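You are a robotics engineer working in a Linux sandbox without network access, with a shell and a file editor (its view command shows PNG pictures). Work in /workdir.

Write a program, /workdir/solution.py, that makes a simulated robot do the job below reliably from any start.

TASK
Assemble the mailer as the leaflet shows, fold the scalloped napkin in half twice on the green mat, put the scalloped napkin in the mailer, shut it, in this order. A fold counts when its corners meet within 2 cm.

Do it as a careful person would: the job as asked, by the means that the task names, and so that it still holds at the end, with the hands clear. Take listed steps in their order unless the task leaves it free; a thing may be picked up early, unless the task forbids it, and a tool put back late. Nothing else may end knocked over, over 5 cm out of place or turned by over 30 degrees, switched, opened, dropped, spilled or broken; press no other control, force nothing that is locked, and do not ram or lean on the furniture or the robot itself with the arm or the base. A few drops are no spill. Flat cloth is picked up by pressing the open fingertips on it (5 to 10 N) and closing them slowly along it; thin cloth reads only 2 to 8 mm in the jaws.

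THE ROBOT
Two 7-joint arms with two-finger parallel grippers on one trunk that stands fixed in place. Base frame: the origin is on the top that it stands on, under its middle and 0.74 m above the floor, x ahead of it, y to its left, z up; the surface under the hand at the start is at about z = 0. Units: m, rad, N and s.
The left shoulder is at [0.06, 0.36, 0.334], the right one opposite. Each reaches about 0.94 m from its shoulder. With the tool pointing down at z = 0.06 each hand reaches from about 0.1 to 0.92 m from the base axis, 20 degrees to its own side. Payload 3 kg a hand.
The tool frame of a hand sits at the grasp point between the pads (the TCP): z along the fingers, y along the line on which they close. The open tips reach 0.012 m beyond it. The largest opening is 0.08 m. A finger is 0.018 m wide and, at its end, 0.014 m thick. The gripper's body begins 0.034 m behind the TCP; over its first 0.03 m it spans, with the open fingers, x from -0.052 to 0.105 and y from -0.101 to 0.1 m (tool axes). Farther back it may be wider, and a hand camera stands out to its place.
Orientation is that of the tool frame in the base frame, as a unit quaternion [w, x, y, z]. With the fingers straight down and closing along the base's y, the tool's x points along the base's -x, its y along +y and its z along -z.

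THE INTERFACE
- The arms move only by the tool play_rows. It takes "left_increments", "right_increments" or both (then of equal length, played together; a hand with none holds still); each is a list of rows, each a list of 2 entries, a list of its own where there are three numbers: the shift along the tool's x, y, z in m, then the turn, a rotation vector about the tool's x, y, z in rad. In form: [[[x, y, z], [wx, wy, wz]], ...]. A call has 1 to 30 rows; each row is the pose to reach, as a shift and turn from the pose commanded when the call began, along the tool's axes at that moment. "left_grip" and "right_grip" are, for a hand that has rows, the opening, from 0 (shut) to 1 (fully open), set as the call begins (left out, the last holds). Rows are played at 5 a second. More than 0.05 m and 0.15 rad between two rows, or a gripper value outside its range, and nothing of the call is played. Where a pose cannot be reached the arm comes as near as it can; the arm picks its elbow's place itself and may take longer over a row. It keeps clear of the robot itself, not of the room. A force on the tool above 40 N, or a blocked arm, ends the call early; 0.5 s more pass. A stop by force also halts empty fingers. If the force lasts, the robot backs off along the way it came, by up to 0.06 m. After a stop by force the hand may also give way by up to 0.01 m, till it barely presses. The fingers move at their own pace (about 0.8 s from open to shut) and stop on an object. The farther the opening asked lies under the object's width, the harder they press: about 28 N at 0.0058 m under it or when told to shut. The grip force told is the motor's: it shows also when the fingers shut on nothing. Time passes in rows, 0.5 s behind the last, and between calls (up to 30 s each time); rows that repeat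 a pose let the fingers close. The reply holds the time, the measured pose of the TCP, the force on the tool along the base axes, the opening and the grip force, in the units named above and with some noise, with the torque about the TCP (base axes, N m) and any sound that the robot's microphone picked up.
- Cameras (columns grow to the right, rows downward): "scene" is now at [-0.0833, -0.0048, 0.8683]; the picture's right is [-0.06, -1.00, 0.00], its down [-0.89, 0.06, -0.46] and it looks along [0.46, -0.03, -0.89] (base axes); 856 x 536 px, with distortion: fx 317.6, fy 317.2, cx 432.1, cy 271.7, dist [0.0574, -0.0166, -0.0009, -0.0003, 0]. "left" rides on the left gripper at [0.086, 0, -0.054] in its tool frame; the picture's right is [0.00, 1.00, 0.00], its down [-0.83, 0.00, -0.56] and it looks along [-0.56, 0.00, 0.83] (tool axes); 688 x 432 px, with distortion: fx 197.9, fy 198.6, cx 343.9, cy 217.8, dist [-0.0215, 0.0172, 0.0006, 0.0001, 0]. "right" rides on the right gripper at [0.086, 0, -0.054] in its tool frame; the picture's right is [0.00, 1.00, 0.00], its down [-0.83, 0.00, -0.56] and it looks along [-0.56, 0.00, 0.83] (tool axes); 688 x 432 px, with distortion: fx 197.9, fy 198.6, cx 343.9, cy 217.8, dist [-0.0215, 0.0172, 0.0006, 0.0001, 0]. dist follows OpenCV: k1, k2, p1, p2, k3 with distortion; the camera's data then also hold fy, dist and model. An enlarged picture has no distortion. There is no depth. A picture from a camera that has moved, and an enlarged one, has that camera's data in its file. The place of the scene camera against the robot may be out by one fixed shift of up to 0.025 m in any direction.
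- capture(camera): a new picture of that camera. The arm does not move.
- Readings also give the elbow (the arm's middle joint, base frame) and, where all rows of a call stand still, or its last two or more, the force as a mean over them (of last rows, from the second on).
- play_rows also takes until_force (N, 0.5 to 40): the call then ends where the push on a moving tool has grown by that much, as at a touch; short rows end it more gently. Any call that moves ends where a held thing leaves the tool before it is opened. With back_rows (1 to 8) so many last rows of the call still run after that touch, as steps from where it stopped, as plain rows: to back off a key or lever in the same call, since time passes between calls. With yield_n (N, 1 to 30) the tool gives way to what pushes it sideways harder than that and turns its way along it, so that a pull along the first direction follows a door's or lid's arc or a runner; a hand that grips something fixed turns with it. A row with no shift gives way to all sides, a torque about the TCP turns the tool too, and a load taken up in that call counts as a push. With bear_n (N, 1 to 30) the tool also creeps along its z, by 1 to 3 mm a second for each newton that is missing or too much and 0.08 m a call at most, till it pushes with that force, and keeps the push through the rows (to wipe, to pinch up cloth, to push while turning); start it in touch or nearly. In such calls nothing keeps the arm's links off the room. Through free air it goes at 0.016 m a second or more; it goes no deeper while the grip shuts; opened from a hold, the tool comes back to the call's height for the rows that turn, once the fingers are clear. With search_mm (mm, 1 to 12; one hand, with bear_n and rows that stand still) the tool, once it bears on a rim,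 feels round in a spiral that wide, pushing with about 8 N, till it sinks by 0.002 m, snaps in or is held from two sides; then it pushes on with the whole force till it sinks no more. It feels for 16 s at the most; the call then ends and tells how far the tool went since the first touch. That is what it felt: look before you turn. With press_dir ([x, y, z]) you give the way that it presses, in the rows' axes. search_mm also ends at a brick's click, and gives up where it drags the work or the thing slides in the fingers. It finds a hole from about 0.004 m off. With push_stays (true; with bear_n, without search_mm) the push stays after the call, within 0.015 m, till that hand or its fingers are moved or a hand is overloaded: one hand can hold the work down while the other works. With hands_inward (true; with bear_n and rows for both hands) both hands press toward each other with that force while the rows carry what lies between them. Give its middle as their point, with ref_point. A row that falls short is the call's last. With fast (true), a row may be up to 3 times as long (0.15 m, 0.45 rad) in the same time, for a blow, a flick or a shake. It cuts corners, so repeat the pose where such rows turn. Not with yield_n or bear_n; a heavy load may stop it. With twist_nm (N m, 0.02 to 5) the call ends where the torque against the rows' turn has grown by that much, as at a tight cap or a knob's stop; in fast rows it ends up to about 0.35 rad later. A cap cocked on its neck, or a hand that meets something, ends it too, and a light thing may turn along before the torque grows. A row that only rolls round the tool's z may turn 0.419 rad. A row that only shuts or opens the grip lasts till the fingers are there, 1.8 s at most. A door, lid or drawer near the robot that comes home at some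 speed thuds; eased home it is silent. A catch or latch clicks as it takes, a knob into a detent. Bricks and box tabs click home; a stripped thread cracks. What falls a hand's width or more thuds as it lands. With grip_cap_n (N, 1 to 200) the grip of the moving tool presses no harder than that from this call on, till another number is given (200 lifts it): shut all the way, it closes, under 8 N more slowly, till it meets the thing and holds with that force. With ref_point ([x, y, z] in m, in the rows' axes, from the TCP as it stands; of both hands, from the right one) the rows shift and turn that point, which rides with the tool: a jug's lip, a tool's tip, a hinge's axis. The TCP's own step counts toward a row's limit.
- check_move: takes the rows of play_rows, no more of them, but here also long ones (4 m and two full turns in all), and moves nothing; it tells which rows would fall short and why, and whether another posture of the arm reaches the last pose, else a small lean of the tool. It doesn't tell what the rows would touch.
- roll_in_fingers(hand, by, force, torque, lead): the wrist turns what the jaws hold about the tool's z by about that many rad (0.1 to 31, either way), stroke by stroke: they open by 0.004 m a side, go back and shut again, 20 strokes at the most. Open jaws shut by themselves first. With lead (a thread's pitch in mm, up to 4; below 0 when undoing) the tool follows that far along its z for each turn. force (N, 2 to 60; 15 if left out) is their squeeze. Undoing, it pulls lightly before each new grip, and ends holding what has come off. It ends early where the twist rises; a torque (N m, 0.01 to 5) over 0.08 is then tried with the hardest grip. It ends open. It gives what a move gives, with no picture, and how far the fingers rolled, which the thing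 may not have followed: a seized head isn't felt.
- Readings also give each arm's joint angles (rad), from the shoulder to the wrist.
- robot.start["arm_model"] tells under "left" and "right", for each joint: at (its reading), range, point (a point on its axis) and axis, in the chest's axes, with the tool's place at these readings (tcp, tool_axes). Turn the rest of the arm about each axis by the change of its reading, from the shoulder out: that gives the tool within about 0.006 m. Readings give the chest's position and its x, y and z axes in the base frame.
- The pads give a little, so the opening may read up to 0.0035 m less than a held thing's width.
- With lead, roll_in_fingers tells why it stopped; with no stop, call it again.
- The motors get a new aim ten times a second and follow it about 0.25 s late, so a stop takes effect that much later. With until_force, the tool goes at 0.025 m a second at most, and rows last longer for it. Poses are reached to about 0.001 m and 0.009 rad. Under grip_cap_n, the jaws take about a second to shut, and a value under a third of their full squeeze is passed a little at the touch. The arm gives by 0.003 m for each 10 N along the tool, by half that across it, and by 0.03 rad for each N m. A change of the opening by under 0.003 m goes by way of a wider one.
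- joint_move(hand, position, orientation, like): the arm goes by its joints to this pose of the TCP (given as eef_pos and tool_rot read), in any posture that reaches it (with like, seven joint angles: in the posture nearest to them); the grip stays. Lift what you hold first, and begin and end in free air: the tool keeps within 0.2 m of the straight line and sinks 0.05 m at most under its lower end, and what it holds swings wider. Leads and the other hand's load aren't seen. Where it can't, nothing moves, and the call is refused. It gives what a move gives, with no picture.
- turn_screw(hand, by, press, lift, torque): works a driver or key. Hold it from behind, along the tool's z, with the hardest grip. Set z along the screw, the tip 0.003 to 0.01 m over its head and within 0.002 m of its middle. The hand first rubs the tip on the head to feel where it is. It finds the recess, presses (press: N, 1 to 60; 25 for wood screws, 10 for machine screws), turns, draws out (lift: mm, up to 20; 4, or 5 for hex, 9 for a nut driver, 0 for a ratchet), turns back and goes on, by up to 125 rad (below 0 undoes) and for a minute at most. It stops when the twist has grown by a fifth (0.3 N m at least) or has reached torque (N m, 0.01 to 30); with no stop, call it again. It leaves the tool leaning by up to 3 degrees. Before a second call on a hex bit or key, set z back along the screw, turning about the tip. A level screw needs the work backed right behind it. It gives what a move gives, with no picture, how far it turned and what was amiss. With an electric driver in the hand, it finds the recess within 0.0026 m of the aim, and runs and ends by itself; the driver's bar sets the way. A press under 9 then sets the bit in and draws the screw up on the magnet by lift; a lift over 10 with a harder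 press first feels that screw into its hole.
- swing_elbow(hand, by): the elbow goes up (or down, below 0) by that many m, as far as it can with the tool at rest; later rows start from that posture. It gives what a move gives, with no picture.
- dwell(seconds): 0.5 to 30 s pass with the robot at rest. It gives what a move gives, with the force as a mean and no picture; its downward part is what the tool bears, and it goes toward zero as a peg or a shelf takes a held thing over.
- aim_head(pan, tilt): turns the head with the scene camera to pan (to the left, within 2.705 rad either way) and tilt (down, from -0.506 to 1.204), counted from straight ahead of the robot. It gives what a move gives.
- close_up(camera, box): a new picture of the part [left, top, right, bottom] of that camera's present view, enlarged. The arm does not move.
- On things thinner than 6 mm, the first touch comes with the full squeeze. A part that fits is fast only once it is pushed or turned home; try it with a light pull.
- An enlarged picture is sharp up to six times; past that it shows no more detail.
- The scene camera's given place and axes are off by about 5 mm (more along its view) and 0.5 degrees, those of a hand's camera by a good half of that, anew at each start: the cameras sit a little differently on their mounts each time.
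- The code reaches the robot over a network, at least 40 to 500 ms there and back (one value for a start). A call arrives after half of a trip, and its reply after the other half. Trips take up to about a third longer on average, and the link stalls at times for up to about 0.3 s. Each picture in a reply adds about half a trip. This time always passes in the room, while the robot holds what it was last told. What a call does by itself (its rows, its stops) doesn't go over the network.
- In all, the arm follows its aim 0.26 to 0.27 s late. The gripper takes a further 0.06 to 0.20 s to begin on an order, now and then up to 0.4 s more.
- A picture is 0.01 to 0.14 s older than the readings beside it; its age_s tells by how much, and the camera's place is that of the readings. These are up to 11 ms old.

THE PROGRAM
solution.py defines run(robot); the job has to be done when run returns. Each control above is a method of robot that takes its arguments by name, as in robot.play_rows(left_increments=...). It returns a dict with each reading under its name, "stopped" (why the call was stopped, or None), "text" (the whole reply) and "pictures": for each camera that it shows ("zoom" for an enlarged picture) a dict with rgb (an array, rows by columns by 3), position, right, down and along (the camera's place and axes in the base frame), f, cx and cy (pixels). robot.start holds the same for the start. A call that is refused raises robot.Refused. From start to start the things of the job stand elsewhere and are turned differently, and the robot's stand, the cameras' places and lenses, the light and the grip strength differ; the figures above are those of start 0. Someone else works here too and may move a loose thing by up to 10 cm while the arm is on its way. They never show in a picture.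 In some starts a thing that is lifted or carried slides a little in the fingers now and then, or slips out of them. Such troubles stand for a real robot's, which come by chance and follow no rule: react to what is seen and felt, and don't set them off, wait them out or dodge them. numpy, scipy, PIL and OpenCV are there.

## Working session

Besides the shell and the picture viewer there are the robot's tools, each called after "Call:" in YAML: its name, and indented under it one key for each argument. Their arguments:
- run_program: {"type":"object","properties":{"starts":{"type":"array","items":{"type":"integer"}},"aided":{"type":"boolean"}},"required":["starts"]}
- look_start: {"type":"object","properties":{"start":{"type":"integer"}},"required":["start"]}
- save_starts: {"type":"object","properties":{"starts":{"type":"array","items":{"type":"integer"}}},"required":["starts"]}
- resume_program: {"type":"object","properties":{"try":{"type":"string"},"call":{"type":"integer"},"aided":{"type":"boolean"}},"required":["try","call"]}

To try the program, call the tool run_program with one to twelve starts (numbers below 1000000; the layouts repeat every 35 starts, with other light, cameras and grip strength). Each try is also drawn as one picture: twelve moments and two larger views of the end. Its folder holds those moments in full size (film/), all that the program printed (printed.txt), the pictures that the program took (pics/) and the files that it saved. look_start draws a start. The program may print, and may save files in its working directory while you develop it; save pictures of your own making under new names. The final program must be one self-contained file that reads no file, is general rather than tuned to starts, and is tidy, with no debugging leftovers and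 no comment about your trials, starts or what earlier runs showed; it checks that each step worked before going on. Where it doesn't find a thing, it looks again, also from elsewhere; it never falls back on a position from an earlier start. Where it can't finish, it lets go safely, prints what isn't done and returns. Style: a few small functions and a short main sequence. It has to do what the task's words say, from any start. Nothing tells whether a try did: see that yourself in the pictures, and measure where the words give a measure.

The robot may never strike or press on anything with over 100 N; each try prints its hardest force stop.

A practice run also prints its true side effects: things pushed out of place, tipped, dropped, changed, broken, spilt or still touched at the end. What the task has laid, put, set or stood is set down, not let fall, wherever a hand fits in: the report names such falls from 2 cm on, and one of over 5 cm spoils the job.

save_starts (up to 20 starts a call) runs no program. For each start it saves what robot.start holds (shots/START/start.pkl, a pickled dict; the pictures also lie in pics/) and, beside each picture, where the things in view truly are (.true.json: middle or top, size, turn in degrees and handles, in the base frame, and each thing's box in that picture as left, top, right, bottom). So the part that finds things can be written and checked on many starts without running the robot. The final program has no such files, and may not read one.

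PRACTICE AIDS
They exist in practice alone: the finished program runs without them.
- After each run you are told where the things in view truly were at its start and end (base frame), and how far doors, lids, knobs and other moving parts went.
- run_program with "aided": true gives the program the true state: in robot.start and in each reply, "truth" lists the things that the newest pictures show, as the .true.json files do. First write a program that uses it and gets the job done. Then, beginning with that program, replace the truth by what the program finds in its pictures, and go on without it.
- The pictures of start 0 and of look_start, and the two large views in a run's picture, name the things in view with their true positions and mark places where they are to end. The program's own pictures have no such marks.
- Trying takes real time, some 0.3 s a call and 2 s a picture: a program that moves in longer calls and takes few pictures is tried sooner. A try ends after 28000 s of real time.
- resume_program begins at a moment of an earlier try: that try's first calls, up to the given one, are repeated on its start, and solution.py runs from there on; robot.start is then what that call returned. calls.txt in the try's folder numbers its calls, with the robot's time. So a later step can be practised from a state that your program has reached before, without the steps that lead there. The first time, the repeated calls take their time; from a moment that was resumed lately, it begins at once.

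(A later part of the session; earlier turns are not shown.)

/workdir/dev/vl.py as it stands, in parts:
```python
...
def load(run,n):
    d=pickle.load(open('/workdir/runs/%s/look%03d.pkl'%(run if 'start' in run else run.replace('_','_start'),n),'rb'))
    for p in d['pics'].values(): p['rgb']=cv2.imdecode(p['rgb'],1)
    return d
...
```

```bash
cd /workdir; cat src/see.py dev/vl.py dev/ve.py
```

```text
# ---------------------------------------------------------------- pictures

CAMERAS = ('scene',) + HANDS


def camera_doubt():
    """How sure each camera's given shift and turn are, as an information matrix."""
    return np.diag(np.repeat([0.015, 0.009, 0.003, 0.005, 0.003, 0.005], 3) ** -2.)


def nudge(twist):
    pose = shift(*twist[:3])
    pose[:3, :3] = Rotation.from_rotvec(twist[3:]).as_matrix()
    return pose


class View:
    """A picture without distortion, and what it tells of card (1), no card (-1) or an arm in the way (0)."""

    def __init__(self, rig, camera, picture):
        self.rig, self.index = rig, CAMERAS.index(camera)
        self.f, self.middle = picture['f'], vec(picture['cx'], picture['cy'])
        self.mount = shift(*picture['position'])
        self.mount[:3, :3] = Rotation.from_matrix(np.c_[picture['right'], picture['down'], picture['along']]).as_matrix()
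        rgb = np.float32(picture['rgb'])
        if 'dist' in picture:
            lens = [np.array([[self.f, 0, picture['cx']], [0, fy, picture['cy']], [0, 0, 1]])
                    for fy in (picture['fy'], self.f)]
            rgb = cv2.undistort(rgb, lens[0], vec(*picture['dist']), None, lens[1])
        self.rgb, self.size = cv2.GaussianBlur(rgb, (0, 0), 0.7), vec(*rgb.shape[1::-1])
        red, green, blue = np.moveaxis(np.log(self.rgb + 4), 2, 0)
        self.pink, self.light = red - 1.8 * green + 0.8 * blue, green
        self.free = self.clear_of_arms() & (rgb.sum(2) > 0)
        self.wood = (red - blue > 0.32) & (self.pink < 0.15)
        card = np.clip((self.pink - 0.2) / 0.1, -1, 1)
        self.card = np.where(self.free | self.wood, card, np.maximum(card, 0))

    @property
    def pose(self):
        return self.mount @ nudge(self.rig.skew[self.index])

    def project(self, points):
        """Pixels and depths of points."""
        pose = self.pose
        local = (points - pose[:3, 3]) @ pose[:3, :3]
        return self.middle + self.f * local[..., :2] / np.maximum(local[..., 2:], 1e-3), local[..., 2]

    def rays(self, pixels):
        return np.c_[(pixels - self.middle) / self.f, np.ones(len(pixels))] @ self.pose[:3, :3].T

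    def grid(self, step):
        return np.mgrid[step / 2:self.size[1]:step, step / 2:self.size[0]:step][::-1].transpose(1, 2, 0)

    def sample(self, image, pixels):
        return cv2.remap(np.float32(image), np.float32(pixels), None, cv2.INTER_LINEAR)

    def clear_of_arms(self):
        grid = self.grid(8)
        rays = self.rays(grid.reshape(-1, 2))
        balls = np.concatenate([self.rig.arms[hand].balls(posture(self.rig, hand))[0, :8 if i == self.index else None]
                                for i, hand in enumerate(HANDS, 1)])
        to_balls = balls[:, :3] - self.pose[:3, 3]
        along = np.maximum(0, rays @ to_balls.T) / np.linalg.norm(rays, axis=1, keepdims=True)
        free = ((to_balls ** 2).sum(1) - along ** 2 > (balls[:, 3] + 0.03) ** 2).all(1).reshape(grid.shape[:2])
        if self.index:
            free &= grid[..., 1] < 0.58 * self.size[1]
        return cv2.resize(np.uint8(free), np.int32(self.size), interpolation=cv2.INTER_NEAREST) > 0


def take_view(rig, camera, points=None):
    """A new picture; that of the scene camera is enlarged round `points`, if they are given."""
    if points is None:
        picture = rig.call('capture', camera=camera)['pictures'][camera]
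    else:
        wide = rig.overview
        local = (points - wide['position']) @ np.c_[wide['right'], wide['down'], wide['along']]
        lens = np.array([[wide['f'], 0, wide['cx']], [0, wide['fy'], wide['cy']], [0, 0, 1]])
        pixels = cv2.projectPoints(local, np.zeros(3), np.zeros(3), lens, vec(*wide['dist']))[0][:, 0]
        box = np.clip(np.r_[pixels.min(0) - 22, pixels.max(0) + 22], 0, 2 * wide['rgb'].shape[1::-1])
        picture = rig.call('close_up', camera=camera, box=np.int32(box).tolist())['pictures']['zoom']
    return View(rig, camera, picture)


# ---------------------------------------------------------------- seeing the mailer

NAMES = list(PANELS)
BEND = 0.0012         # radius of a crease
BLOOM = 0.6           # pixels by which the card's colour spreads in a picture


def panel_map():
    """Which panel lies at each millimetre of the flat blank; -1 where there is no card."""
    found = np.full((500, 420), -1, np.int32)
    for index, (*_, outline) in enumerate(PANELS.values()):
        cv2.fillPoly(found, [np.int32(16 * (1000 * np.array(outline) + (210, 145)))], index, shift=4)
    return found


def rim_points():
    """Points along the rims of all panels, the way out of the card at each, and its panel."""
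    rows = []
    for index, (*_, outline) in enumerate(PANELS.values()):
        outline = np.array(outline)
        for a, b in zip(outline, np.roll(outline, -1, 0)):
            count = int(np.linalg.norm(b - a) / 0.009)
            out = (b - a)[::-1] * (1, -1) / np.linalg.norm(b - a)
            out *= np.sign(out @ (a - outline.mean(0)))
            rows += [(*a + (b - a) * (k + 0.5) / count, *out, index) for k in range(count)]
    rows = np.array(rows)
    return rows[:, :2], rows[:, 2:4], rows[:, 4].astype(int)


def carried_by(crease):
    """The panels that turn with a crease."""
    return [crease] + [name for child in NAMES if PANELS[child][0] == crease for name in carried_by(child)]


PANEL_MAP = panel_map()
RIM, RIM_OUT, RIM_PANEL = rim_points()
RIM_CREASE = PANEL_MAP[tuple(np.int32(1000 * RIM + 1.3 * RIM_OUT + (210.5, 145.5)).T[::-1])] >= 0
TURNS_WITH = np.array([[name in carried_by(crease) for crease in NAMES[1:]] for name in NAMES])


def cast(eye, rays, poses, names=NAMES):
    """How far along each ray the first of the panels `names` lies."""
    depth = np.full(len(rays), np.inf)
    for name in names:
        start, way = (eye - poses[name][:3, 3]) @ poses[name][:3, :3], rays @ poses[name][:3, :3]
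        far = (np.clip(start[2], 0, CARD) - start[2]) / (way[:, 2] + 1e-9)
        u, v = (np.clip(1000 * (start[i] + far * way[:, i]) + at, 0, end).astype(int)
                for i, at, end in ((0, 210.5, 419), (1, 145.5, 499)))
        met = (PANEL_MAP[v, u] == NAMES.index(name)) & (far > 0) & (far < depth)
        depth[met] = far[met]
    return depth


def visible_rim(view, poses, names):
    """Rim points of the panels `names` that stand out in a view.

    Returns their places, panels, pixels, outward normals in the picture, the size of a pixel there,
    and whether they stand against other card.
    """
    chosen = np.isin(RIM_PANEL, [NAMES.index(name) for name in names])
    panel, eye = RIM_PANEL[chosen], view.pose[:3, 3]
    frames = np.array([poses[name] for name in NAMES])[panel, :3]
    face = CARD * np.where(RIM_CREASE[chosen], 0.5, ((eye - frames[..., 3]) * frames[..., 2]).sum(1) > 0)
    points = np.einsum('nij,nj->ni', frames, np.c_[RIM[chosen], face, np.ones(len(face))])
    pixels, depth = view.project(points)
    outward, onward = (view.project(points + 1e-4 * np.einsum('nij,nj->ni', frames[..., :2], way))[0] - pixels
                       for way in (RIM_OUT[chosen], RIM_OUT[chosen, ::-1] * (1, -1)))
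    normal = onward[:, ::-1] * (1, -1) / (np.linalg.norm(onward, axis=1, keepdims=True) + 1e-12)
    normal *= np.sign((normal * outward).sum(1))[:, None]
    pixel = np.maximum(depth, 0.01) / view.f
    pixels += (RIM_CREASE[chosen] * BEND / pixel)[:, None] * normal
    probe = np.maximum(3, 0.003 / pixel)[:, None] * normal
    probes = np.concatenate([pixels + times * probe for times in (-1, 0, 1, 2)])
    inner, rim, near, far = cast(eye, view.rays(probes), poses).reshape(4, -1)
    good = ((depth > 0.03) & (rim > depth - 0.004) & (inner < 9) & (np.minimum(near, far) > depth + 0.012)
            & ((near < 9) == (far < 9)) & (abs(pixels - view.size / 2) < view.size / 2 - 12).all(1))
    return [some[good] for some in (points, panel, pixels, normal, pixel, near < 9)]


def edge_offsets(view, pixels, normal, step, against):
    """Pixels by which the edges lie beyond where they are expected: nan where none shows, inf where one may be hidden."""
    across = pixels[:, None] + (step[:, None] * np.arange(-9, 10))[..., None] * normal[:, None]
    card, pink, light, free = (view.sample(image, across) for image in (view.card, view.pink, view.light, view.free))
    inside, beyond = np.minimum(card[:, :-6], card[:, 1:-5]), np.maximum(card[:, 5:-1], card[:, 6:])
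    linear = pink * np.exp(light)
    fading = (linear[:, 2:-4] - linear[:, 4:-2]) / (linear[:, 1:-5].clip(1) + 1)
    contrast = (3 * abs(light[:, 2:-4] - light[:, 4:-2]) + 1.5 * abs(fading)).clip(0, 1.5)
    strength = np.where(against[:, None], (inside > 0) * (free[:, 6:] + card[:, 6:] > 0.9) * (contrast + 0.15),
                        np.minimum(inside, -beyond).clip(0, 0.6) + 0.5 * fading.clip(0, 1))
    best = np.argmax(strength - 0.02 * abs(np.arange(-6, 7)), 1)[:, None]
    window = np.take_along_axis(linear, best + np.arange(7), 1)
    share = (window[:, 1:6] - window[:, 6:]) / (window[:, :1] - window[:, 6:]).clip(1)
    offset = step * (best[:, 0] - 6 + ~against * (share.clip(-0.1, 1.1).sum(1) - 2.5)) - BLOOM * ~against
    hidden = (card[:, 6:13] == 0).any(1) | ((free[:, 6:13] < 1) & (card[:, 6:13] > -0.5) & (card[:, 6:13] < 0.5)).any(1)
    return np.where(np.take_along_axis(strength, best, 1)[:, 0] > 0.6, offset, np.where(hidden, np.inf, np.nan))


def find_edges(view, poses, reach, names=NAMES):
    """Look across the rims of the card, up to `reach` either way, for their edges in a view.

    Returns the rim points, their panels, the direction in which each was sought, how far off it was found
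    (nan if not at all), how exact that is, and whether it stands against other card.
    """
    points, panel, pixels, normal, pixel, against = visible_rim(view, poses, names)
    offset = edge_offsets(view, pixels, normal, np.maximum(1, reach / 6 / pixel), against) if len(pixel) else pixel
    way = np.c_[normal, -(normal * (pixels - view.middle)).sum(1) / view.f] @ view.pose[:3, :3].T
    noise = np.hypot(0.5 * pixel, np.where(against, 0.0018, 0.0006))
    return [some[~np.isinf(offset)] for some in (points, panel, way, offset * pixel, noise, against)]


def locked(rig, crease):
    """Whether side walls that have clicked home hold this crease."""
    if crease in ('front', 'back'):
        return len(rig.clicked) == 2
    return crease[1] in rig.clicked and crease[0] != 'wing'


class Sighting:
    """The mailer's pose and creases, and the cameras' errors, brought to agree with the edges in some views."""

    def __init__(self, rig, views, box, folds, reaches=(0.008, 0.005, 0.003)):
        skew, angles = rig.skew, vec(*[folds[name] for name in NAMES[1:]])
        stiff = (abs(angles) < 4) | [locked(rig, name) for name in NAMES[1:]]
        loose = np.r_[.02, .02, .0004, .004, .004, .1, np.where(stiff, 0.012, 0.08)]
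        prior, state = block_diag(np.diag(loose ** -2), rig.sure), np.zeros(len(loose) + 18)
        self.box, self.folds = box, folds
        for reach in reaches:
            poses = panel_poses(self.box, self.folds)
            slopes, offset, noise, weight, panel, against = map(np.concatenate, zip(*[
                self.measure(view, poses, reach) for view in views]))
            change = np.zeros(len(state))
            for scale in np.linspace(reach / 0.001, 1.5, 4):
                misfit = (offset - slopes @ change) / noise
                trust = weight / noise ** 2 / (1 + (misfit / scale) ** 2) ** 2
                sure = prior + (slopes.T * trust) @ slopes
                change = np.linalg.solve(sure, slopes.T @ (trust * offset) - prior @ state)
            state += change
            self.box, self.folds = box @ nudge(state[:6]), dict(zip(NAMES[1:], angles + np.degrees(state[6:-18])))
            self.skew = rig.skew = skew + state[-18:].reshape(3, 6)
        rig.skew, self.box = skew, flat(*self.box[:2, 3], heading(self.box[:, 0]))
        doubt, found = np.linalg.inv(sure), (weight > 0) & (abs(misfit) < 3)
        self.sure, spread = np.linalg.inv(doubt[-18:, -18:]), np.sqrt(np.diag(doubt))
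        self.doubt = np.linalg.norm(spread[[0, 1, 5]] * (1, 1, 0.15))
        self.share = found[~against].sum() / ((~against).sum() + 3)
        self.found, self.missed = (dict(zip(NAMES[1:], TURNS_WITH[panel[some]].sum(0))) for some in (found, ~found))
        self.score = 2 * found.sum() - len(found)

    def measure(self, view, poses, reach):
        points, panel, way, offset, noise, against = find_edges(view, poses, reach)
        pivots = np.array([apply(poses[name], (*PANELS[name][1], CARD / 2)) for name in NAMES[1:]])
        axes = np.array([poses[name][:3, :2] @ (PANELS[name][2][1], -PANELS[name][2][0]) for name in NAMES[1:]])

        def rigid(pose):
            return np.c_[way @ pose[:3, :3], np.cross(points - pose[:3, 3], way) @ pose[:3, :3]]
        turning = np.einsum('nki,ni->nk', np.cross(axes, points[:, None] - pivots), way) * TURNS_WITH[panel]
        slopes = np.c_[rigid(self.box), turning, -np.kron(np.eye(3)[view.index], rigid(view.pose))]
        found = np.isfinite(offset)
        return slopes, np.nan_to_num(offset), noise, found / (2 + found.sum() / 40), panel, against


def search_place(views, box, folds, far, turn):
    """The place within `far` and `turn` of `box` at which the card covers most pink."""
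    points, random = card_points(np.eye(4), folds), np.random.default_rng(0)
    points = points[::2]
    best, size = vec(*box[:2, 3], heading(box[:, 0])), vec(far, far, turn)
    count = int(np.clip(far ** 2 * turn * 1500, 300, 12000))
    while size[0] > 0.003:
        x, y, yaw = (best + size * np.r_[np.zeros((1, 3)), random.uniform(-1, 1, (count, 3))]).T[..., None]
        placed = np.stack(np.broadcast_arrays(x + cos(yaw) * points[:, 0] - sin(yaw) * points[:, 1],
                                              y + sin(yaw) * points[:, 0] + cos(yaw) * points[:, 1], points[:, 2]), -1)
        cover = sum(view.sample(view.card, view.project(placed)[0].clip(-9, 9999)).sum(1) for view in views)
        best = np.c_[x, y, yaw][np.argmax(cover)]
        size, count = np.minimum(size / 2, (0.04, 0.04, 12)), 300
    return flat(*best)


def search_crease(views, box, folds, crease):
    """The angle of one crease that accounts best for the pink areas and the edges in the views."""
    moving = carried_by(crease)
    angles = np.r_[folds[crease], np.arange(0, 112, 3)]
    options = [panel_poses(box, {**folds, crease: angle}) for angle in angles]
    score = -0.01 * abs(angles - folds[crease])
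    for view in views:
        eye, pixels = view.pose[:3, 3], view.grid(6)
        card, rays = view.sample(view.card, pixels).ravel(), view.rays(pixels.reshape(-1, 2))
        open_ = (card != 0) & np.isinf(cast(eye, rays, options[0], [name for name in NAMES if name not in moving]))
        for i, poses in enumerate(options):
            depth = cast(eye, rays[open_], poses, moving)
            score[i] += 1e4 * (card[open_] * (6 * np.nan_to_num(depth, posinf=0) / view.f) ** 2).sum()
            offset = find_edges(view, poses, 0.003, moving)[3]
            score[i] += 0.3 * np.where(np.isnan(offset), -0.5, 1 - (offset / 0.006) ** 2).clip(-0.5).sum()
    return angles[np.argmax(score)]


def refold(rig, views, seen, creases):
    """Try other angles for `creases`, and for those whose rims do not show where they should."""
    for crease in NAMES[1:]:
        if not locked(rig, crease) and (crease in creases or seen.missed[crease] > 2 + 0.5 * seen.found[crease]):
            angle = search_crease(views, seen.box, seen.folds, crease)
            if abs(angle - seen.folds[crease]) > 2:
                again = Sighting(rig, views, seen.box, {**seen.folds, crease: angle})
                if again.score > seen.score + 4 and again.found[crease] > 0.7 * again.missed[crease]:
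                    seen = again
    return seen


def sight(rig, views, creases):
    """Find the mailer in the views, ever farther from where and how it is expected."""
    best = refold(rig, views, Sighting(rig, views, rig.box, rig.folds), creases)
    for far, turn in ((0.02, 6), (0.05, 12), (0.12, 25), (0.25, 180)):
        if best.share > 0.72:
            break
        for folds in (rig.folds, rig.seen)[:1 + bool(creases)]:
            seen = Sighting(rig, views, search_place(views, rig.box, folds, far, turn), folds)
            if seen.share > 0.3:
                best = max(best, refold(rig, views, seen, creases), key=lambda seen: seen.score)
    return best
"""vision dev helpers"""
import pickle,glob,sys,cv2,numpy as np
def load(run,n):
    d=pickle.load(open('/workdir/runs/%s/look%03d.pkl'%(run if 'start' in run else run.replace('_','_start'),n),'rb'))
    for p in d['pics'].values(): p['rgb']=cv2.imdecode(p['rgb'],1)
    return d
def sheet(ims,cols,w,h=None,path='/tmp/a.png'):
    h=h or int(w*.63); W=np.zeros((h*((len(ims)+cols-1)//cols),w*cols,3),np.uint8)
    for k,(im,label) in enumerate(ims):
        s=min(w/im.shape[1],h/im.shape[0]); im=cv2.resize(im,None,fx=s,fy=s,interpolation=cv2.INTER_AREA)[:h,:w].copy()
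        if im.ndim==2: im=np.dstack([im]*3)
        cv2.putText(im,str(label),(3,12),0,.42,(255,255,0),1); W[k//cols*h:k//cols*h+im.shape[0],k%cols*w:k%cols*w+im.shape[1]]=im
    cv2.imwrite(path,W[...,::-1])
def sources(*names):
    g={}
    exec(''.join(open('/workdir/src/%s.py'%n).read() for n in names or ('core','card','plan','box','napkin','see','main')),g); return g
class Stub: pass
def rig_for(g,d,rig=None):
    if rig is None:
        rig=Stub(); rig.arms={h:g['Arm'](d['arm'],h) for h in('left','right')}; rig.skew=np.zeros((3,6)); rig.sure=g['camera_doubt']()
    rig.now=d['now']; rig.mat=d['mat']; rig.holder=d['holder']; return rig
def draw(g,view,box,folds,reach=.003):
    im=np.uint8(255*(view.rgb/255).clip(0,1)**.75); im[~view.free]=im[~view.free]//4*3+np.uint8([0,0,50])
    P,pan,sl,off,noise,ag=g['find_edges'](view,g['panel_poses'](box,folds),reach); u=view.project(P)[0]; off=off/noise
    for p,o,a in zip(u,off,ag): cv2.circle(im,np.int32(p*8),12,(255,0,0) if np.isnan(o) else (255,255,0) if abs(o)>2 else (0,200,255) if a else (0,255,0),-1,cv2.LINE_AA,3)
    return im
def calibrated(g,run,upto=9):
    rig=None
    for n in range(1,upto+1):
        d=load(run,n); rig=rig_for(g,d,rig); rig.clicked=set(); views=[g['View'](rig,c,p) for c,p in d['pics'].items()]; box,fo=d['truth']; rig.box,rig.folds=d['guess']
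        if n==1: b=g['search_place'](views[:1],box,rig.folds,.04,4); rig.skew[0,:3]=(box-b)[:3,3]@views[0].pose[:3,:3]
        rig.seen=rig.folds; s=g['sight'](rig,views,[])
        if s.share>.75: rig.skew,rig.sure=s.skew,s.sure
    return rig
"""vision evaluation on saved looks: ve.py run...  [-v] [-d n,n] [-move|-fail|-early]"""
import sys,time; sys.path.insert(0,'/workdir/dev')
from vl import *
g=sources(); globals().update(g); np.set_printoptions(precision=1,suppress=True,linewidth=200)
def short(k): return k[0].upper() if isinstance(k,str) else 'rl'[k[1]<0]+k[0][0]
args=sys.argv[1:]; show=[int(x) for x in args[args.index('-d')+1].split(',')] if '-d' in args else []; ims=[]; rnd=np.random.default_rng(1)
for run in [a for a in args if '_' in a]:
    rig=None; E=[]; T=0; N=len(glob.glob('/workdir/runs/%s/look*.pkl'%run.replace('_','_start'))); last=None
    for n in range(1,N+1):
        d=load(run,n); rig=rig_for(g,d,rig); t=time.time(); views=[View(rig,c,p) for c,p in d['pics'].items()]
        box,fo=d['truth']; rig.box,rig.folds=d['guess'][0],dict(d['guess'][1]); rig.seen=last or dict(rig.folds); last={**rig.folds,**fo}
        rig.clicked={k for k in(1,-1) if last[('inner',k)]>95}; rig.folds.update({(a,k):v for k in rig.clicked for a,v in(('outer',89.5),('top',79),('inner',100))})
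        if (run,n)==('062_24',28): rig.folds.update({'front':52,('outer',-1):50,('top',-1):45})
        if n>6 and '-move' in args and not d['holder']: rig.box=shift(*rnd.uniform(-.07,.07,2))@rig.box@spin(UP,rnd.uniform(-15,15))
        if n>6 and '-fail' in args and n<N:
            nx=load(run,n+1)['guess'][1]; rig.seen=dict(rig.folds); rig.folds.update({k:v for k,v in nx.items() if abs(v-last[k])>15 and k[0] not in('outer','top','inner')})
        if n>6 and '-early' in args: rig.folds.update({k:v for k,v in rig.seen.items() if not locked(rig,k)})
        if n==1:
            b=search_place(views[:1],box,rig.folds,.04,4); rig.skew[0,:3]=(box-b)[:3,3]@views[0].pose[:3,:3]
        ch=[k for k in NAMES[1:] if abs(rig.folds[k]-rig.seen[k])>8 and not locked(rig,k)]
        s=sight(rig,views,ch); T+=time.time()-t
        if s.share>.8: rig.skew,rig.sure=s.skew,s.sure
        e=np.linalg.inv(box)@s.box; bad={short(k):(round(v),round(s.folds[k]),int(s.found[k]),int(s.missed[k])) for k,v in fo.items() if abs(s.folds[k]-v)>(8 if k[0] not in('top','inner') else 30) or k in ch and (s.found[k]<5 or s.found[k]<s.missed[k])}
        E.append((*e[:2,3]*1000,heading(e[:,0])))
        if '-v' in args or n>5 and(bad or np.hypot(*E[-1][:2])>3 or abs(E[-1][2])>1 or s.share<.72 or s.doubt>.0015):
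            print(n,d['where'][:5],d['step'][:10],e[:2,3]*1000,'%.1f'%E[-1][2],'doubt %.1f share %.2f'%(1000*s.doubt,s.share),str(bad).replace(' ','').replace("'",''))
        if n in show: rig.skew,k=s.skew,rig.skew; ims+=[(draw(g,v,s.box,s.folds),n) for v in views]; rig.skew=k
    E=np.array(E[5:]); print('==',run,'rms',np.sqrt((E**2).mean(0)),'%.2fs/look'%(T/n))
if ims: sheet(ims,3,520,380)
```

```bash
cd /workdir; ls runs | sed 's/_start.*//' | uniq -c | tr '\n' ' '; ls runs/062_start22 | grep -v look; cat dev/t.py
```

```text
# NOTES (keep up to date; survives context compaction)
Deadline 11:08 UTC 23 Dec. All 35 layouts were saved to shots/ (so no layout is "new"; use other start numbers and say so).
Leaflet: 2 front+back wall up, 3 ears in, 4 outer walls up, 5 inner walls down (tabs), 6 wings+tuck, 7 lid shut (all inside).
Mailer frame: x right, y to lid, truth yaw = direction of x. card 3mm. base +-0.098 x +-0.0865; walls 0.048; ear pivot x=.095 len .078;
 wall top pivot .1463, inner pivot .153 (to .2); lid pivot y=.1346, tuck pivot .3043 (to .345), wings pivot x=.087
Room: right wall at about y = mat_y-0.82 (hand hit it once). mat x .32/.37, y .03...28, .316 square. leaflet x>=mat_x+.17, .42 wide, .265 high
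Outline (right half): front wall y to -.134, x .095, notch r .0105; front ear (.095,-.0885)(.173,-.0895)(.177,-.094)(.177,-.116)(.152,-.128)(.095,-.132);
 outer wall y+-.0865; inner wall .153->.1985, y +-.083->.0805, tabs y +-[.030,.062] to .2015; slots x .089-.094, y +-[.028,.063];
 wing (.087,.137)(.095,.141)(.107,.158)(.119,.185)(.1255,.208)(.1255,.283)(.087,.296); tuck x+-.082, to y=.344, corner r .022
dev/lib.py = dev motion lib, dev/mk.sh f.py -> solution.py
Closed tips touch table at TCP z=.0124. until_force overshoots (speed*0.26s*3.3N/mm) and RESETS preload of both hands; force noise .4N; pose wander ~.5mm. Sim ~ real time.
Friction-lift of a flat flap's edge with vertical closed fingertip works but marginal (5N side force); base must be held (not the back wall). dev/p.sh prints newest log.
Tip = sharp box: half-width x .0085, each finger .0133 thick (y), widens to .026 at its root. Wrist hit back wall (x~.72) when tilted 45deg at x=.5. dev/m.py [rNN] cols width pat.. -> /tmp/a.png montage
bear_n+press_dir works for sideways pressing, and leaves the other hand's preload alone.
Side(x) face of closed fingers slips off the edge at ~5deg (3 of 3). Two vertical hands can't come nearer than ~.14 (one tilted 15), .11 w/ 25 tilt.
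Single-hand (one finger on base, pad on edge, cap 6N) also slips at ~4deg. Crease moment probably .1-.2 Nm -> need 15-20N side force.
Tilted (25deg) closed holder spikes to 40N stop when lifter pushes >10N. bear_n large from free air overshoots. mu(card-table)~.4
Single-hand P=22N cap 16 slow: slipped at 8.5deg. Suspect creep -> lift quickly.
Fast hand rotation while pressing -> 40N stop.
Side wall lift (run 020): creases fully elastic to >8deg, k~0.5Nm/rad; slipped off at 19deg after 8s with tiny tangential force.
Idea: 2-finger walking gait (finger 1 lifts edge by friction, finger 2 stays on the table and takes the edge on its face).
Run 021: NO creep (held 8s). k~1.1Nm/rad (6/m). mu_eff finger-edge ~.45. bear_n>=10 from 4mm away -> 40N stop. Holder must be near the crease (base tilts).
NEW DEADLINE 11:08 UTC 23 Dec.
Runs 022/023: finger 1 corner lift works (8deg, or 15mm with base tilting), but handover to finger 2 dropped the edge twice.
Run 024: gait WORKS when preload is kept (total stiffness only ~2.3N/mm since the blank gives with the holder) -> use 3mm preload.
Run 025 (dev/gait_ok.py): front wall to 92deg OK with gait. Yield ~0.27Nm (6N at edge) from 17deg. Springs back 92 -> 48 (no time dependence).
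      1 003       1 004       1 005       1 006       1 007       1 008       1 009       1 010       1 011       1 012       1 013       1 014       1 015       1 016       1 017       1 018       1 019       1 020       1 021       1 022       1 023       1 024       1 025       1 026       1 027       1 028       1 029       1 030       1 031       1 032       1 033       1 034       1 035       1 036       1 037       3 038       1 039       1 040       1 041       1 042       1 043       1 044       1 045       1 046       1 047       1 048       1 049       1 050       1 051       4 052       6 053       5 054       5 055       3 056       5 057      12 058      12 059       8 060      10 061      12 062      10 063 calls.txt
film
film.png
log.txt
nap_half_485.pkl
nap_open_462.pkl
nap_packed_524.pkl
nap_quarter_505.pkl
pics
printed.txt
solution.py
"""t.py start... : run solution.py on the mock"""
import sys,io,contextlib; sys.path[:0]=['/workdir','/workdir/dev']
import solution,mock
for st in [a for a in sys.argv[1:] if a!='-v']:
    r=mock.Mock(int(st)); solution.MOCK=r
    o=io.StringIO()
    try:
        with contextlib.redirect_stdout(o): solution.run(r)
    finally: print(*[l for l in o.getvalue().split('\n') if l and l[0]!='#' and 'None []' not in l and (l[0]!='=' or '-v' in sys.argv)],sep='\n')
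    print(st,r.mat[:2],'%.0fs %d calls'%(r.t,r.calls),r.maxbear); last=None
    for (c,k),v in list(r.trace.items())[:40]:
        key=v.split()[1:4]
        if key!=last: print(v)
        last=key
```

```bash
cd /workdir; cat dev/mock.py; cat dev/n10.py; python3 -c "
import json
d=json.load(open('shots/0/pics/000_scene.true.json'))
for t in (d if isinstance(d,list) else d.get('things',d)):
    if not t['name'].startswith('mailer ') or 'leaflet' in t['name']: print(t)
"
```

```text
"""Offline robot: follows rows by IK, reports reach and clearances. No contact physics."""
import pickle,json,sys,numpy as np
from scipy.spatial.transform import Rotation as Ro
def rot(a,t):
    K=np.array([[0,-a[2],a[1]],[a[2],0,-a[0]],[-a[1],a[0],0]]); return np.eye(3)+np.sin(t)*K+(1-np.cos(t))*K@K
class Arm:
    pull=0.003
    def __init__(s,m,chest):
        s.at=np.array(m['at']); s.rng=np.array(m['range']); s.pt=np.array(m['point'])+chest; s.ax=np.array(m['axis']); s.ax/=np.linalg.norm(s.ax,axis=1)[:,None]
        s.T0=np.eye(4); s.T0[:3,3]=np.array(m['tcp'])+chest; s.T0[:3,:3]=Ro.from_matrix(np.array(m['tool_axes']).T).as_matrix(); s.q=s.at.copy(); s.inw=-np.sign(s.pt[0][1])*np.sign(s.fk(np.array([0,0,0,1.5,0,1.5,0.]))[2][5][1])
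    def fk(s,q):
        R=np.eye(3); t=np.zeros(3); P=[]; A=[]
        for i in range(7):
            P.append(R@s.pt[i]+t); A.append(R@s.ax[i]); r=rot(s.ax[i],q[i]-s.at[i]); t=t+R@(s.pt[i]-r@s.pt[i]); R=R@r
        T=np.eye(4); T[:3,:3]=R@s.T0[:3,:3]; T[:3,3]=R@s.T0[:3,3]+t
        return T,np.array(P),np.array(A)
    def ik(s,G,n=12):
        q=s.q.copy(); lo,hi=s.rng[:,0]+.02,s.rng[:,1]-.02
        for i in range(n):
            T,P,A=s.fk(q); e=np.r_[G[:3,3]-T[:3,3],0.3*Ro.from_matrix(G[:3,:3]@T[:3,:3].T).as_rotvec()]
            if i>1 and np.linalg.norm(e)<2e-4: break
            J=np.vstack([np.cross(A,T[:3,3]-P).T,0.3*A.T])
            m=np.minimum(q-lo,hi-q); W=np.clip(m/0.3,0.02,1)
            Ji=(J*W).T@np.linalg.inv((J*W)@J.T+1e-4*np.eye(6))
            g=(np.maximum(0,0.5-(q-lo))-np.maximum(0,0.5-(hi-q)))*0.3; g[2]-=s.pull*q[2]
            q=np.clip(q+np.clip(Ji@e+(np.eye(7)-Ji@J)@g*(i<3),-.3,.3),lo,hi)
        s.q=q; T,P,A=s.fk(q)
        return np.linalg.norm(G[:3,3]-T[:3,3])+0.2*Ro.from_matrix(G[:3,:3]@T[:3,:3].T).magnitude()
    def balls(s):
        T,P,A=s.fk(s.q); z=T[:3,2]; p=T[:3,3]; B=[]
        def seg(a,b,r,n): B.extend([[*(a+(b-a)*t),r] for t in np.linspace(0,1,n)])
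        seg(P[0]-[0,0,.22],P[0],.085,4); seg(P[1],P[2],.075,4); seg(P[3]-.055*A[3],P[3]+.055*A[3],.065,2); o=.075*s.inw*A[5]; seg(P[5]+o+.15*(P[3]-P[5])/.39,P[5]+o,.05,3); seg(P[3],P[4],.065,6); seg(P[5]-.03*A[5],P[5]+.03*A[5],.06,2); seg(p-.25*z,p-.12*z,.052,4)
        n=len(B)
        for y in(-.075,-.04,0,.04,.075):
            for x in(-.025,.01): B.append([*(T@[x,y,-.061,1])[:3],.027])
        B.append([*(T@[.085,0,-.068,1])[:3],.022])
        return np.array(B),n
NAMES=['base']*4+['upper']*4+['elbow']*2+['bulge']*3+['fore']*6+['j6']*2+['wrist']*4+['body']*10+['cam']
class Mock:
    class Refused(Exception): pass
    def __init__(s,start,mat=None):
        st=pickle.load(open(f'/workdir/shots/{start}/start.pkl','rb'))
        s.T={t['name']:t for t in json.load(open(f'/workdir/shots/{start}/pics/000_scene.true.json'))['things']}
        s.mat=np.array(s.T['green mat']['top']); s.leaf=np.array(s.T['mailer leaflet']['centre'])
        s.arm={h:Arm(st['arm_model'][h],np.array([0,0,.334])) for h in('left','right')}
        s.cmd={h:a.T0.copy() for h,a in s.arm.items()}; s.w={h:.08 for h in s.arm}; s.t=0; s.worst={}; s.pair={}; s.calls=0; s.trace={}
        s.start=dict(st,**s.reply()); s.start['pictures']=st['pictures']; s.start['truth']=list(s.T.values()); s.extra=None
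    def reply(s):
        r={'clock':s.t,'stopped':None,'text':'heard: click','pictures':{}}
        for h,T in s.cmd.items():
            q=Ro.from_matrix(T[:3,:3]).as_quat()
            r.update({h+'_eef_pos':T[:3,3].tolist(),h+'_tool_rot':[q[3],*q[:3]],h+'_ft_force':[0,0,0],h+'_torque':[0,0,0],h+'_gripper_width':s.w[h],h+'_joint angles':s.arm[h].q.tolist()})
        return r
    def where(s):
        f=sys._getframe(2)
        while f.f_code.co_name in('play','move','go','set_grip','press','call','play_rows','free','swing_to'): f=f.f_back
        return '%s:%d'%(f.f_code.co_name,f.f_lineno-f.f_code.co_firstlineno)
    def log(s,w,kind,v):
        if v<(-.01 if 'reach' in kind else -9 if 'joint' in kind else 0) and getattr(s,'said',0)!=(s.calls,kind):
            s.said=(s.calls,kind); f=sys._getframe(1); st=[]
            while f: st.append(f.f_code.co_name); f=f.f_back
            st=[n for n in st[::-1] if n not in('<module>','g','run','call','play','move','go','play_rows','check','<lambda>','achieve','counted','joint_move','assemble')]
            h='right' if kind[0]=='r' else 'left'; s.trace.setdefault((s.calls,kind),'!%d %s %s %.3f %s q%s'%(s.calls,'>'.join(st),kind,v,s.cmd[h][:3,3].round(2),s.arm[h].q.round(1)))
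        if v<s.worst.get((w,kind),9): s.worst[w,kind]=v
    def play_rows(s,**k):
        w=s.where(); base={h:s.cmd[h].copy() for h in s.arm}; n=max(len(k.get(h+'_increments',[])) for h in s.arm); s.calls+=1
        assert 1<=n<=30
        for i in range(n):
            for h in s.arm:
                rows=k.get(h+'_increments')
                if not rows: continue
                assert len(rows)==n
                D=np.eye(4); D[:3,3]=rows[i][0]; D[:3,:3]=Ro.from_rotvec(rows[i][1]).as_matrix(); G=base[h]@D
                d=np.linalg.inv(s.cmd[h])@G; assert np.linalg.norm(d[:3,3])<=.0501 and Ro.from_matrix(d[:3,:3]).magnitude()<=.1501,(w,d)
                s.cmd[h]=G; a=s.arm[h]; s.log(w,h[0]+' reach',-a.ik(G))
                m=np.minimum(a.q-a.rng[:,0],a.rng[:,1]-a.q); s.log(w,h[0]+' joint%d'%(m.argmin()+1),m.min())
            s.check(w,[h for h in s.arm if k.get(h+'_increments')])
        for h in s.arm:
            if h+'_grip' in k: s.w[h]=max(k[h+'_grip']*.08,.002)
        s.maxbear=max(getattr(s,"maxbear",0),n*("bear_n" in k)); s.t+=n*.2+.9; return s.reply()
    def check(s,w,hands):
        B={h:a.balls() for h,a in s.arm.items()}
        for h,(b,nb) in B.items():
            if h not in hands: continue
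            c=b[8:]
            s.log(w,h[0]+' backwall',(s.mat[0]+.38-c[:,0]-c[:,3]).min()); s.log(w,h[0]+' rightwall',(b[:,1]-b[:,3]-s.mat[1]+.83).min()); s.log(w,h[0]+' table',(c[:,2]-c[:,3]).min()+.02)
            dx=np.maximum(0,(s.leaf[0]-.097+.4*c[:,2]-c[:,0])*.93); dy=np.maximum(0,abs(c[:,1]-s.leaf[1])-.215); dz=np.maximum(0,c[:,2]-.265)
            s.log(w,h[0]+' leaflet',(np.sqrt(dx*dx+dy*dy+dz*dz)-c[:,3]).min())
            s.log(w,h[0]+' pole',(np.hypot(c[:,0]+.05,c[:,1])-c[:,3]-.03).min())
            c=b[19:]; o=b[:5]; s.log(w,h[0]+' self',(np.linalg.norm(c[:,None,:3]-o[None,:,:3],axis=2)-c[:,None,3]-o[None,:,3]).min())
            if s.extra is not None: s.extra(s,w,h,b[8:])
        a,b=B['left'][0],B['right'][0]; D=np.linalg.norm(a[:,None,:3]-b[None,:,:3],axis=2)-a[:,None,3]-b[None,:,3]; i,j=np.unravel_index(D.argmin(),D.shape)
        if D.min()<s.worst.get((w,'arms'),9): s.pair[w]=NAMES[i]+'/'+NAMES[j]
        s.log(w,'arms',D.min())
    def joint_move(s,hand,position,orientation,like):
        a=s.arm[hand]; q0=a.q.copy(); w=s.where(); s.calls+=1
        for t in np.linspace(0,1,15): a.q=q0+t*(np.array(like)-q0); s.check(w,[hand])
        T=np.eye(4); T[:3,3]=position; T[:3,:3]=Ro.from_quat(np.roll(orientation,-1)).as_matrix(); s.cmd[hand]=T; a.ik(T); s.t+=1+abs(a.q-q0).max()/.7; return s.reply()
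    def dwell(s,seconds): s.t+=seconds+.4; return s.reply()
    def aim_head(s,**k): return s.reply()
    def capture(s,camera): s.t+=.6; return dict(s.reply(),pictures={camera:s.start['pictures'][camera]})
    def close_up(s,camera,box): s.t+=.6; return dict(s.reply(),pictures={'zoom':s.start['pictures'][camera]})
    def problems(s):
        lim=lambda k:-.002 if 'reach' in k else .05 if 'joint' in k else .02
        return [(w,k+(' '+s.pair[w] if k=='arms' else ''),round(v,3)) for (w,k),v in s.worst.items() if v<lim(k)]
def say(r,hand,pose): print('%s%.0f/%.0f w%.1f'%(hand[0],1000*(r.aim[hand]-pose)[2,3],r.force(hand)[2],1000*r.width(hand)),end='|')
def pinch(rig, spots, opening, modes, shut=0):
    for hand,pose in spots.items(): travel(rig,hand,shift(z=.02)@pose,opening)
    for hand,pose in spots.items():
      for mode in modes[hand]:
        Z=lambda *zs:{hand:[shift(z=z/1000)@pose for z in zs]}
        try:
            if mode=='A':
                rig.go(hand,shift(z=.004)@pose,speed=.05,grip=opening)
                rig.play(Z(1,-1.5),{},{},0); say(rig,hand,pose)
                rig.play(Z(-2,-2,-2,3,8),{hand:shut},{},0)
            if mode in 'CD':
                n=6 if mode=='C' else 3.5
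                rig.go(hand,shift(z=.004)@pose,shift(z=.0005)@pose,speed=.05,grip=opening)
                rig.play({hand:[rig.aim[hand]]*4},{},{'bear_n':n},0); say(rig,hand,pose)
                rig.play({hand:[rig.aim[hand]]*4},{hand:shut},{'bear_n':n},0)
                rig.play(Z(3,3),{},{},0)
            if mode=='Q':
                rig.go(hand,shift(z=.004)@pose,shift(z=.0005)@pose,speed=.05,grip=opening,rest=1)
                rig.play(Z(-2,-2,-2,3,8),{hand:shut},{},0)
            if mode=='T':
                rig.go(hand,shift(z=.004)@pose,speed=.05,grip=opening)
                rig.play(Z(1,0,-.5),{},{},0); say(rig,hand,pose)
                rig.play(Z(-2,-2,-2,3,8),{hand:shut},{},0)
        except Failed as e: print('STOP',str(e)[30:37],end=' '); rig.go(hand,shift(z=.008)@pose,rest=2)
        say(rig,hand,pose)
        if .0008+shut<rig.width(hand)<.01: break
      else: raise Failed('pinch')
    print()
def nap(r,tag,park=True):
    if park:
        if r.aim['left'][2,3]<.15: travel(r,'left',tool((.36,r.mat[1]+.33,.25),150))
        travel(r,'right',tool((.42,r.mat[1]-.3,.2),190))
    r.zoom([*r.mat,0],.45); t=r.T['scalloped napkin']; C=np.array(t['own_corners'])
    print(tag,str(np.round((C-[*r.mat,0])*1000).astype(int).tolist()).replace(' ',''),'span %.0f'%(1000*np.linalg.norm(C[:,None]-C,axis=2).max())); return C
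def nudge(r,at,by,facing,z,w):
    at=vec(*at[:2],z); by=vec(*by[:2],0)
    travel(r,'right',tool(at+.025*UP,facing),w)
    r.go('right',tool(at+.004*UP,facing),tool(at,facing),tool(at+by,facing),tool(at+by+.004*UP,facing),speed=.03); r.go('right',tool(at+by+.03*UP,facing))
def flip(r,A,B,facing,w,c,rel,high=.06):
    d=(B-A)*[1,1,0]; d/=np.linalg.norm(d); A=A+c*d; B=B-.04*d; A[2]=.004; B[2]=.008; lean=20; far=np.cross(UP,d)
    pinch(r,{'right':tool(A,facing)},w,{'right':'CCAQ'},.001)
    r.go('right',*[tool(A+(B-A)*u+UP*(z*high+.0133*sin(l*lean)),facing,l*lean,heading(d)) for u,z,l in((0,.15,0),(.06,.45,0),(.25,.87,.2),(.5,1,.6),(.75,.75,1),(.92,.3,1),(1,0,1))],speed=.08,rest=1)
    P=lambda a,z,f=0:tool((*(B+(a+.02)*d+f*far)[:2],z),facing)   # a: inner face of the left finger
    r.go('right',P(-.01,.013),grip=.04,rest=2)
    r.go('right',P(.035,.013),P(.04,.0055),P(.04,.0055),P(.04,.0055),P(.04,.013),speed=.04)
    if rel==1: r.go('right',P(.035,.016,.04),P(.035,.0055,.04),P(.035,.0055,.04),P(.035,.013,.04),speed=.04)
    if rel==2: r.go('right',P(.022,.016,0),P(.022,.005,0),P(.022,.005,0),P(.022,.016,0),P(.022,.016,.035),P(.022,.005,.035),P(.022,.005,.035),P(.022,.013,.035),speed=.04)
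    r.go('right',shift(z=.03)@r.aim['right'],speed=.06)
def lay(r,spots,way,L,w):
    r.move({h:[shift(*((L+.01)*(1-sin(u))*way+((L-.003)*cos(u)+.003)*UP))@p for u in range(0,91,15)] for h,p in spots.items()},speed=.06,rest=1)
    r.move({h:[shift(*(-w/2*way+.003*UP))@r.aim[h]] for h in spots},grip={h:w for h in spots},rest=3)
    r.move({h:[shift(z=.04)@r.aim[h]] for h in spots},speed=.06)
@guarded
def run(robot):
    r=Dev(robot); r.verbose=None; r.setup(); r.show=lambda *a:None; M=globals().get('MOCK')
    key=min(VAR,key=lambda k:abs(k-heading(r.box[:,0])%360))
    try: drag(r,*DRAG[key])
    except Failed as e: print('drag',e); r.free('left','right')
    mode,w1,o1,w2,c2,rel,w3,o3=V=VAR[key]; print('variant',V)
    C=np.array(r.T['scalloped napkin']['own_corners'])
    get=lambda sx,sy:C[np.argmax((C-C.mean(0))@[sx,sy,0])]
    mid=C.mean(0); mid[2]=.004; far=(get(1,1)+get(1,-1))/2-mid; far[2]=0; far/=np.linalg.norm(far); left=np.cross(UP,far); a=heading(far)
    spots={'right':tool(mid-.085*left,a-90,nod=15,point=(.0085,0,0)),'left':tool(mid+.085*left,a+90,nod=15,point=(.0085,0,0))}
    pinch(r,spots,w1/1000,{'left':mode+'QQQ','right':'CCAQ'}); L=.105
    r.move({h:[shift(*(a*far+z*UP))@p for a,z in[(0,.03),(.3*L,.8*L),(L+.01,L+.03)]] for h,p in spots.items()},speed=.1,rest=4)
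    print('w',r.width('left'),r.width('right'))
    lay(r,spots,far,L,o1/1000)
    C=nap(r,'fold1')
    if M: C=np.array([mid+.11*far+s*.122*left for s in(1,-1,-1,1)])
    if np.linalg.norm(C[0]-C[3])>.05: return
    Lc=C[[0,3]].mean(0)-.055*far; Lc+=left*((C[[0,3]]-C[[0,3]].mean(0))@left).min()*.5; Rc=C[[1,2]].mean(0)-.055*far
    flip(r,Lc,Rc,180+a,w2/1000,c2/1000,rel)
    C=nap(r,'fold2')
    if M: C=np.array([Rc+.06*far]*4)
    if np.linalg.norm(C[0]-C[3])>.04: return
    m=C[[1,2]].mean(0)-.055*far+(.115-.005)*left; m[2]=.004
    P={'right':tool(m,180+a)}
    pinch(r,P,w3/1000,{'right':'CCAQ'},.001)
    r.go('right',shift(*(.15*UP-.1*left))@r.aim['right'],speed=.1,rest=2)
    lay(r,{'right':shift(z=.003)@P['right']},-left,.095,o3/1000)
    nap(r,'laid')
VAR={133:('T',36,14,44,9,0,44,14),114:('Q',30,14,44,9,0,44,20),70:('T',30,14,44,10,0,40,14),82:('Q',36,14,44,10,0,44,20),204:('D',36,14,44,9,0,40,14),
 120:('D',30,14,44,9,0,44,20),179:('Q',26,14,44,10,0,50,20),87:('Q',36,14,44,9,0,40,14),174:('Q',40,14,44,9,0,40,14),118:('D',36,14,44,9,0,40,14)}
DRAG={133:(1,0,0,0,.08,8),114:(1,0,-.11,0,.08,8),70:(1,.135,-.11,0,.05,8),82:(1,.175,0,90,.08,8),204:(1,0,.324,0,.08,8),120:(1,0,-.11,0,.08,4),
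 179:(1,0,0,0,.08,4),87:(2,.125,0,0,0,6),174:(1,0,.22,0,.08,6),118:(2,.16,0,0,0,6)}
def drag(r,n,x,y,along,w,N):
    B=r.box; yaw=heading(B[:,0]); turn=20 if yaw%360<190 else -20
    if n==1:
        f=min((yaw+along+90,yaw+along-90),key=lambda f:abs(wrap(f-190)))
        spots={'right':tool(apply(B,(x,y,CARD)),f)}
    else:
        P=sorted([apply(B,(s*x,y,CARD)) if abs(sin(yaw))>.7 else apply(B,(0,.08+s*(x+.04),CARD)) for s in(1,-1)],key=lambda p:p[1])
        spots={'right':tool(P[0],180),'left':tool(P[1],180)}
    for h,p in spots.items(): travel(r,h,shift(z=.015)@p,w)
    for h,p in spots.items(): r.press(h,p,N)
    c=apply(B,(0,.06,0)); D=shift(.02,0)@spin(UP,turn,c); print('DRAG',n,x,y,w,N,'F',r.force('right'),end=' ')
    r.move({h:[spin(UP,turn*t,c+[.0,0,0])@r.aim[h] for t in(.25,.5,.75,1)]+[D@r.aim[h]] for h in spots},speed=.04,rate=.25,rest=1); print(r.force('right'),end=' ')
    r.move({h:[shift(z=.02)@r.aim[h]] for h in spots},speed=.03); r.truth(True)
    E=np.linalg.inv(D@B)@r.box; print('turn %d err'%turn,np.round(E[:2,3]*1000),heading(E[:,0]).round())
    if n==2: r.park('left')
{'name': 'mailer', 'centre': [0.413, -0.335, 0.002], 'size': [0.196, 0.173, 0.003], 'yaw': 133.0, 'tilt': 0, 'foot_top_z': [0.0, 0.003], 'box': [485, 223, 568, 295]}
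{'name': 'scalloped napkin', 'centre': [0.366, 0.079, 0.003], 'corners': [[0.237, 0.201, 0.004], [0.243, -0.044, 0.004], [0.49, -0.039, 0.004], [0.484, 0.205, 0.004]], 'top_z': 0.004, 'own_corners': [[0.237, 0.201, 0.004], [0.243, -0.044, 0.004], [0.49, -0.039, 0.004], [0.484, 0.205, 0.004]], 'lies_open': 1.0, 'box': [353, 241, 439, 320]}
{'name': 'green mat', 'top': [0.37, 0.08, 0.003], 'size': [0.316, 0.316], 'yaw': -90.0}
{'name': 'mailer leaflet', 'centre': [0.647, 0.063, 0.133], 'size': [0.42, 0.193, 0.265], 'yaw': -90.0, 'tilt': 0, 'foot_top_z': [0.0, 0.265], 'box': [313, 123, 466, 230]}
```

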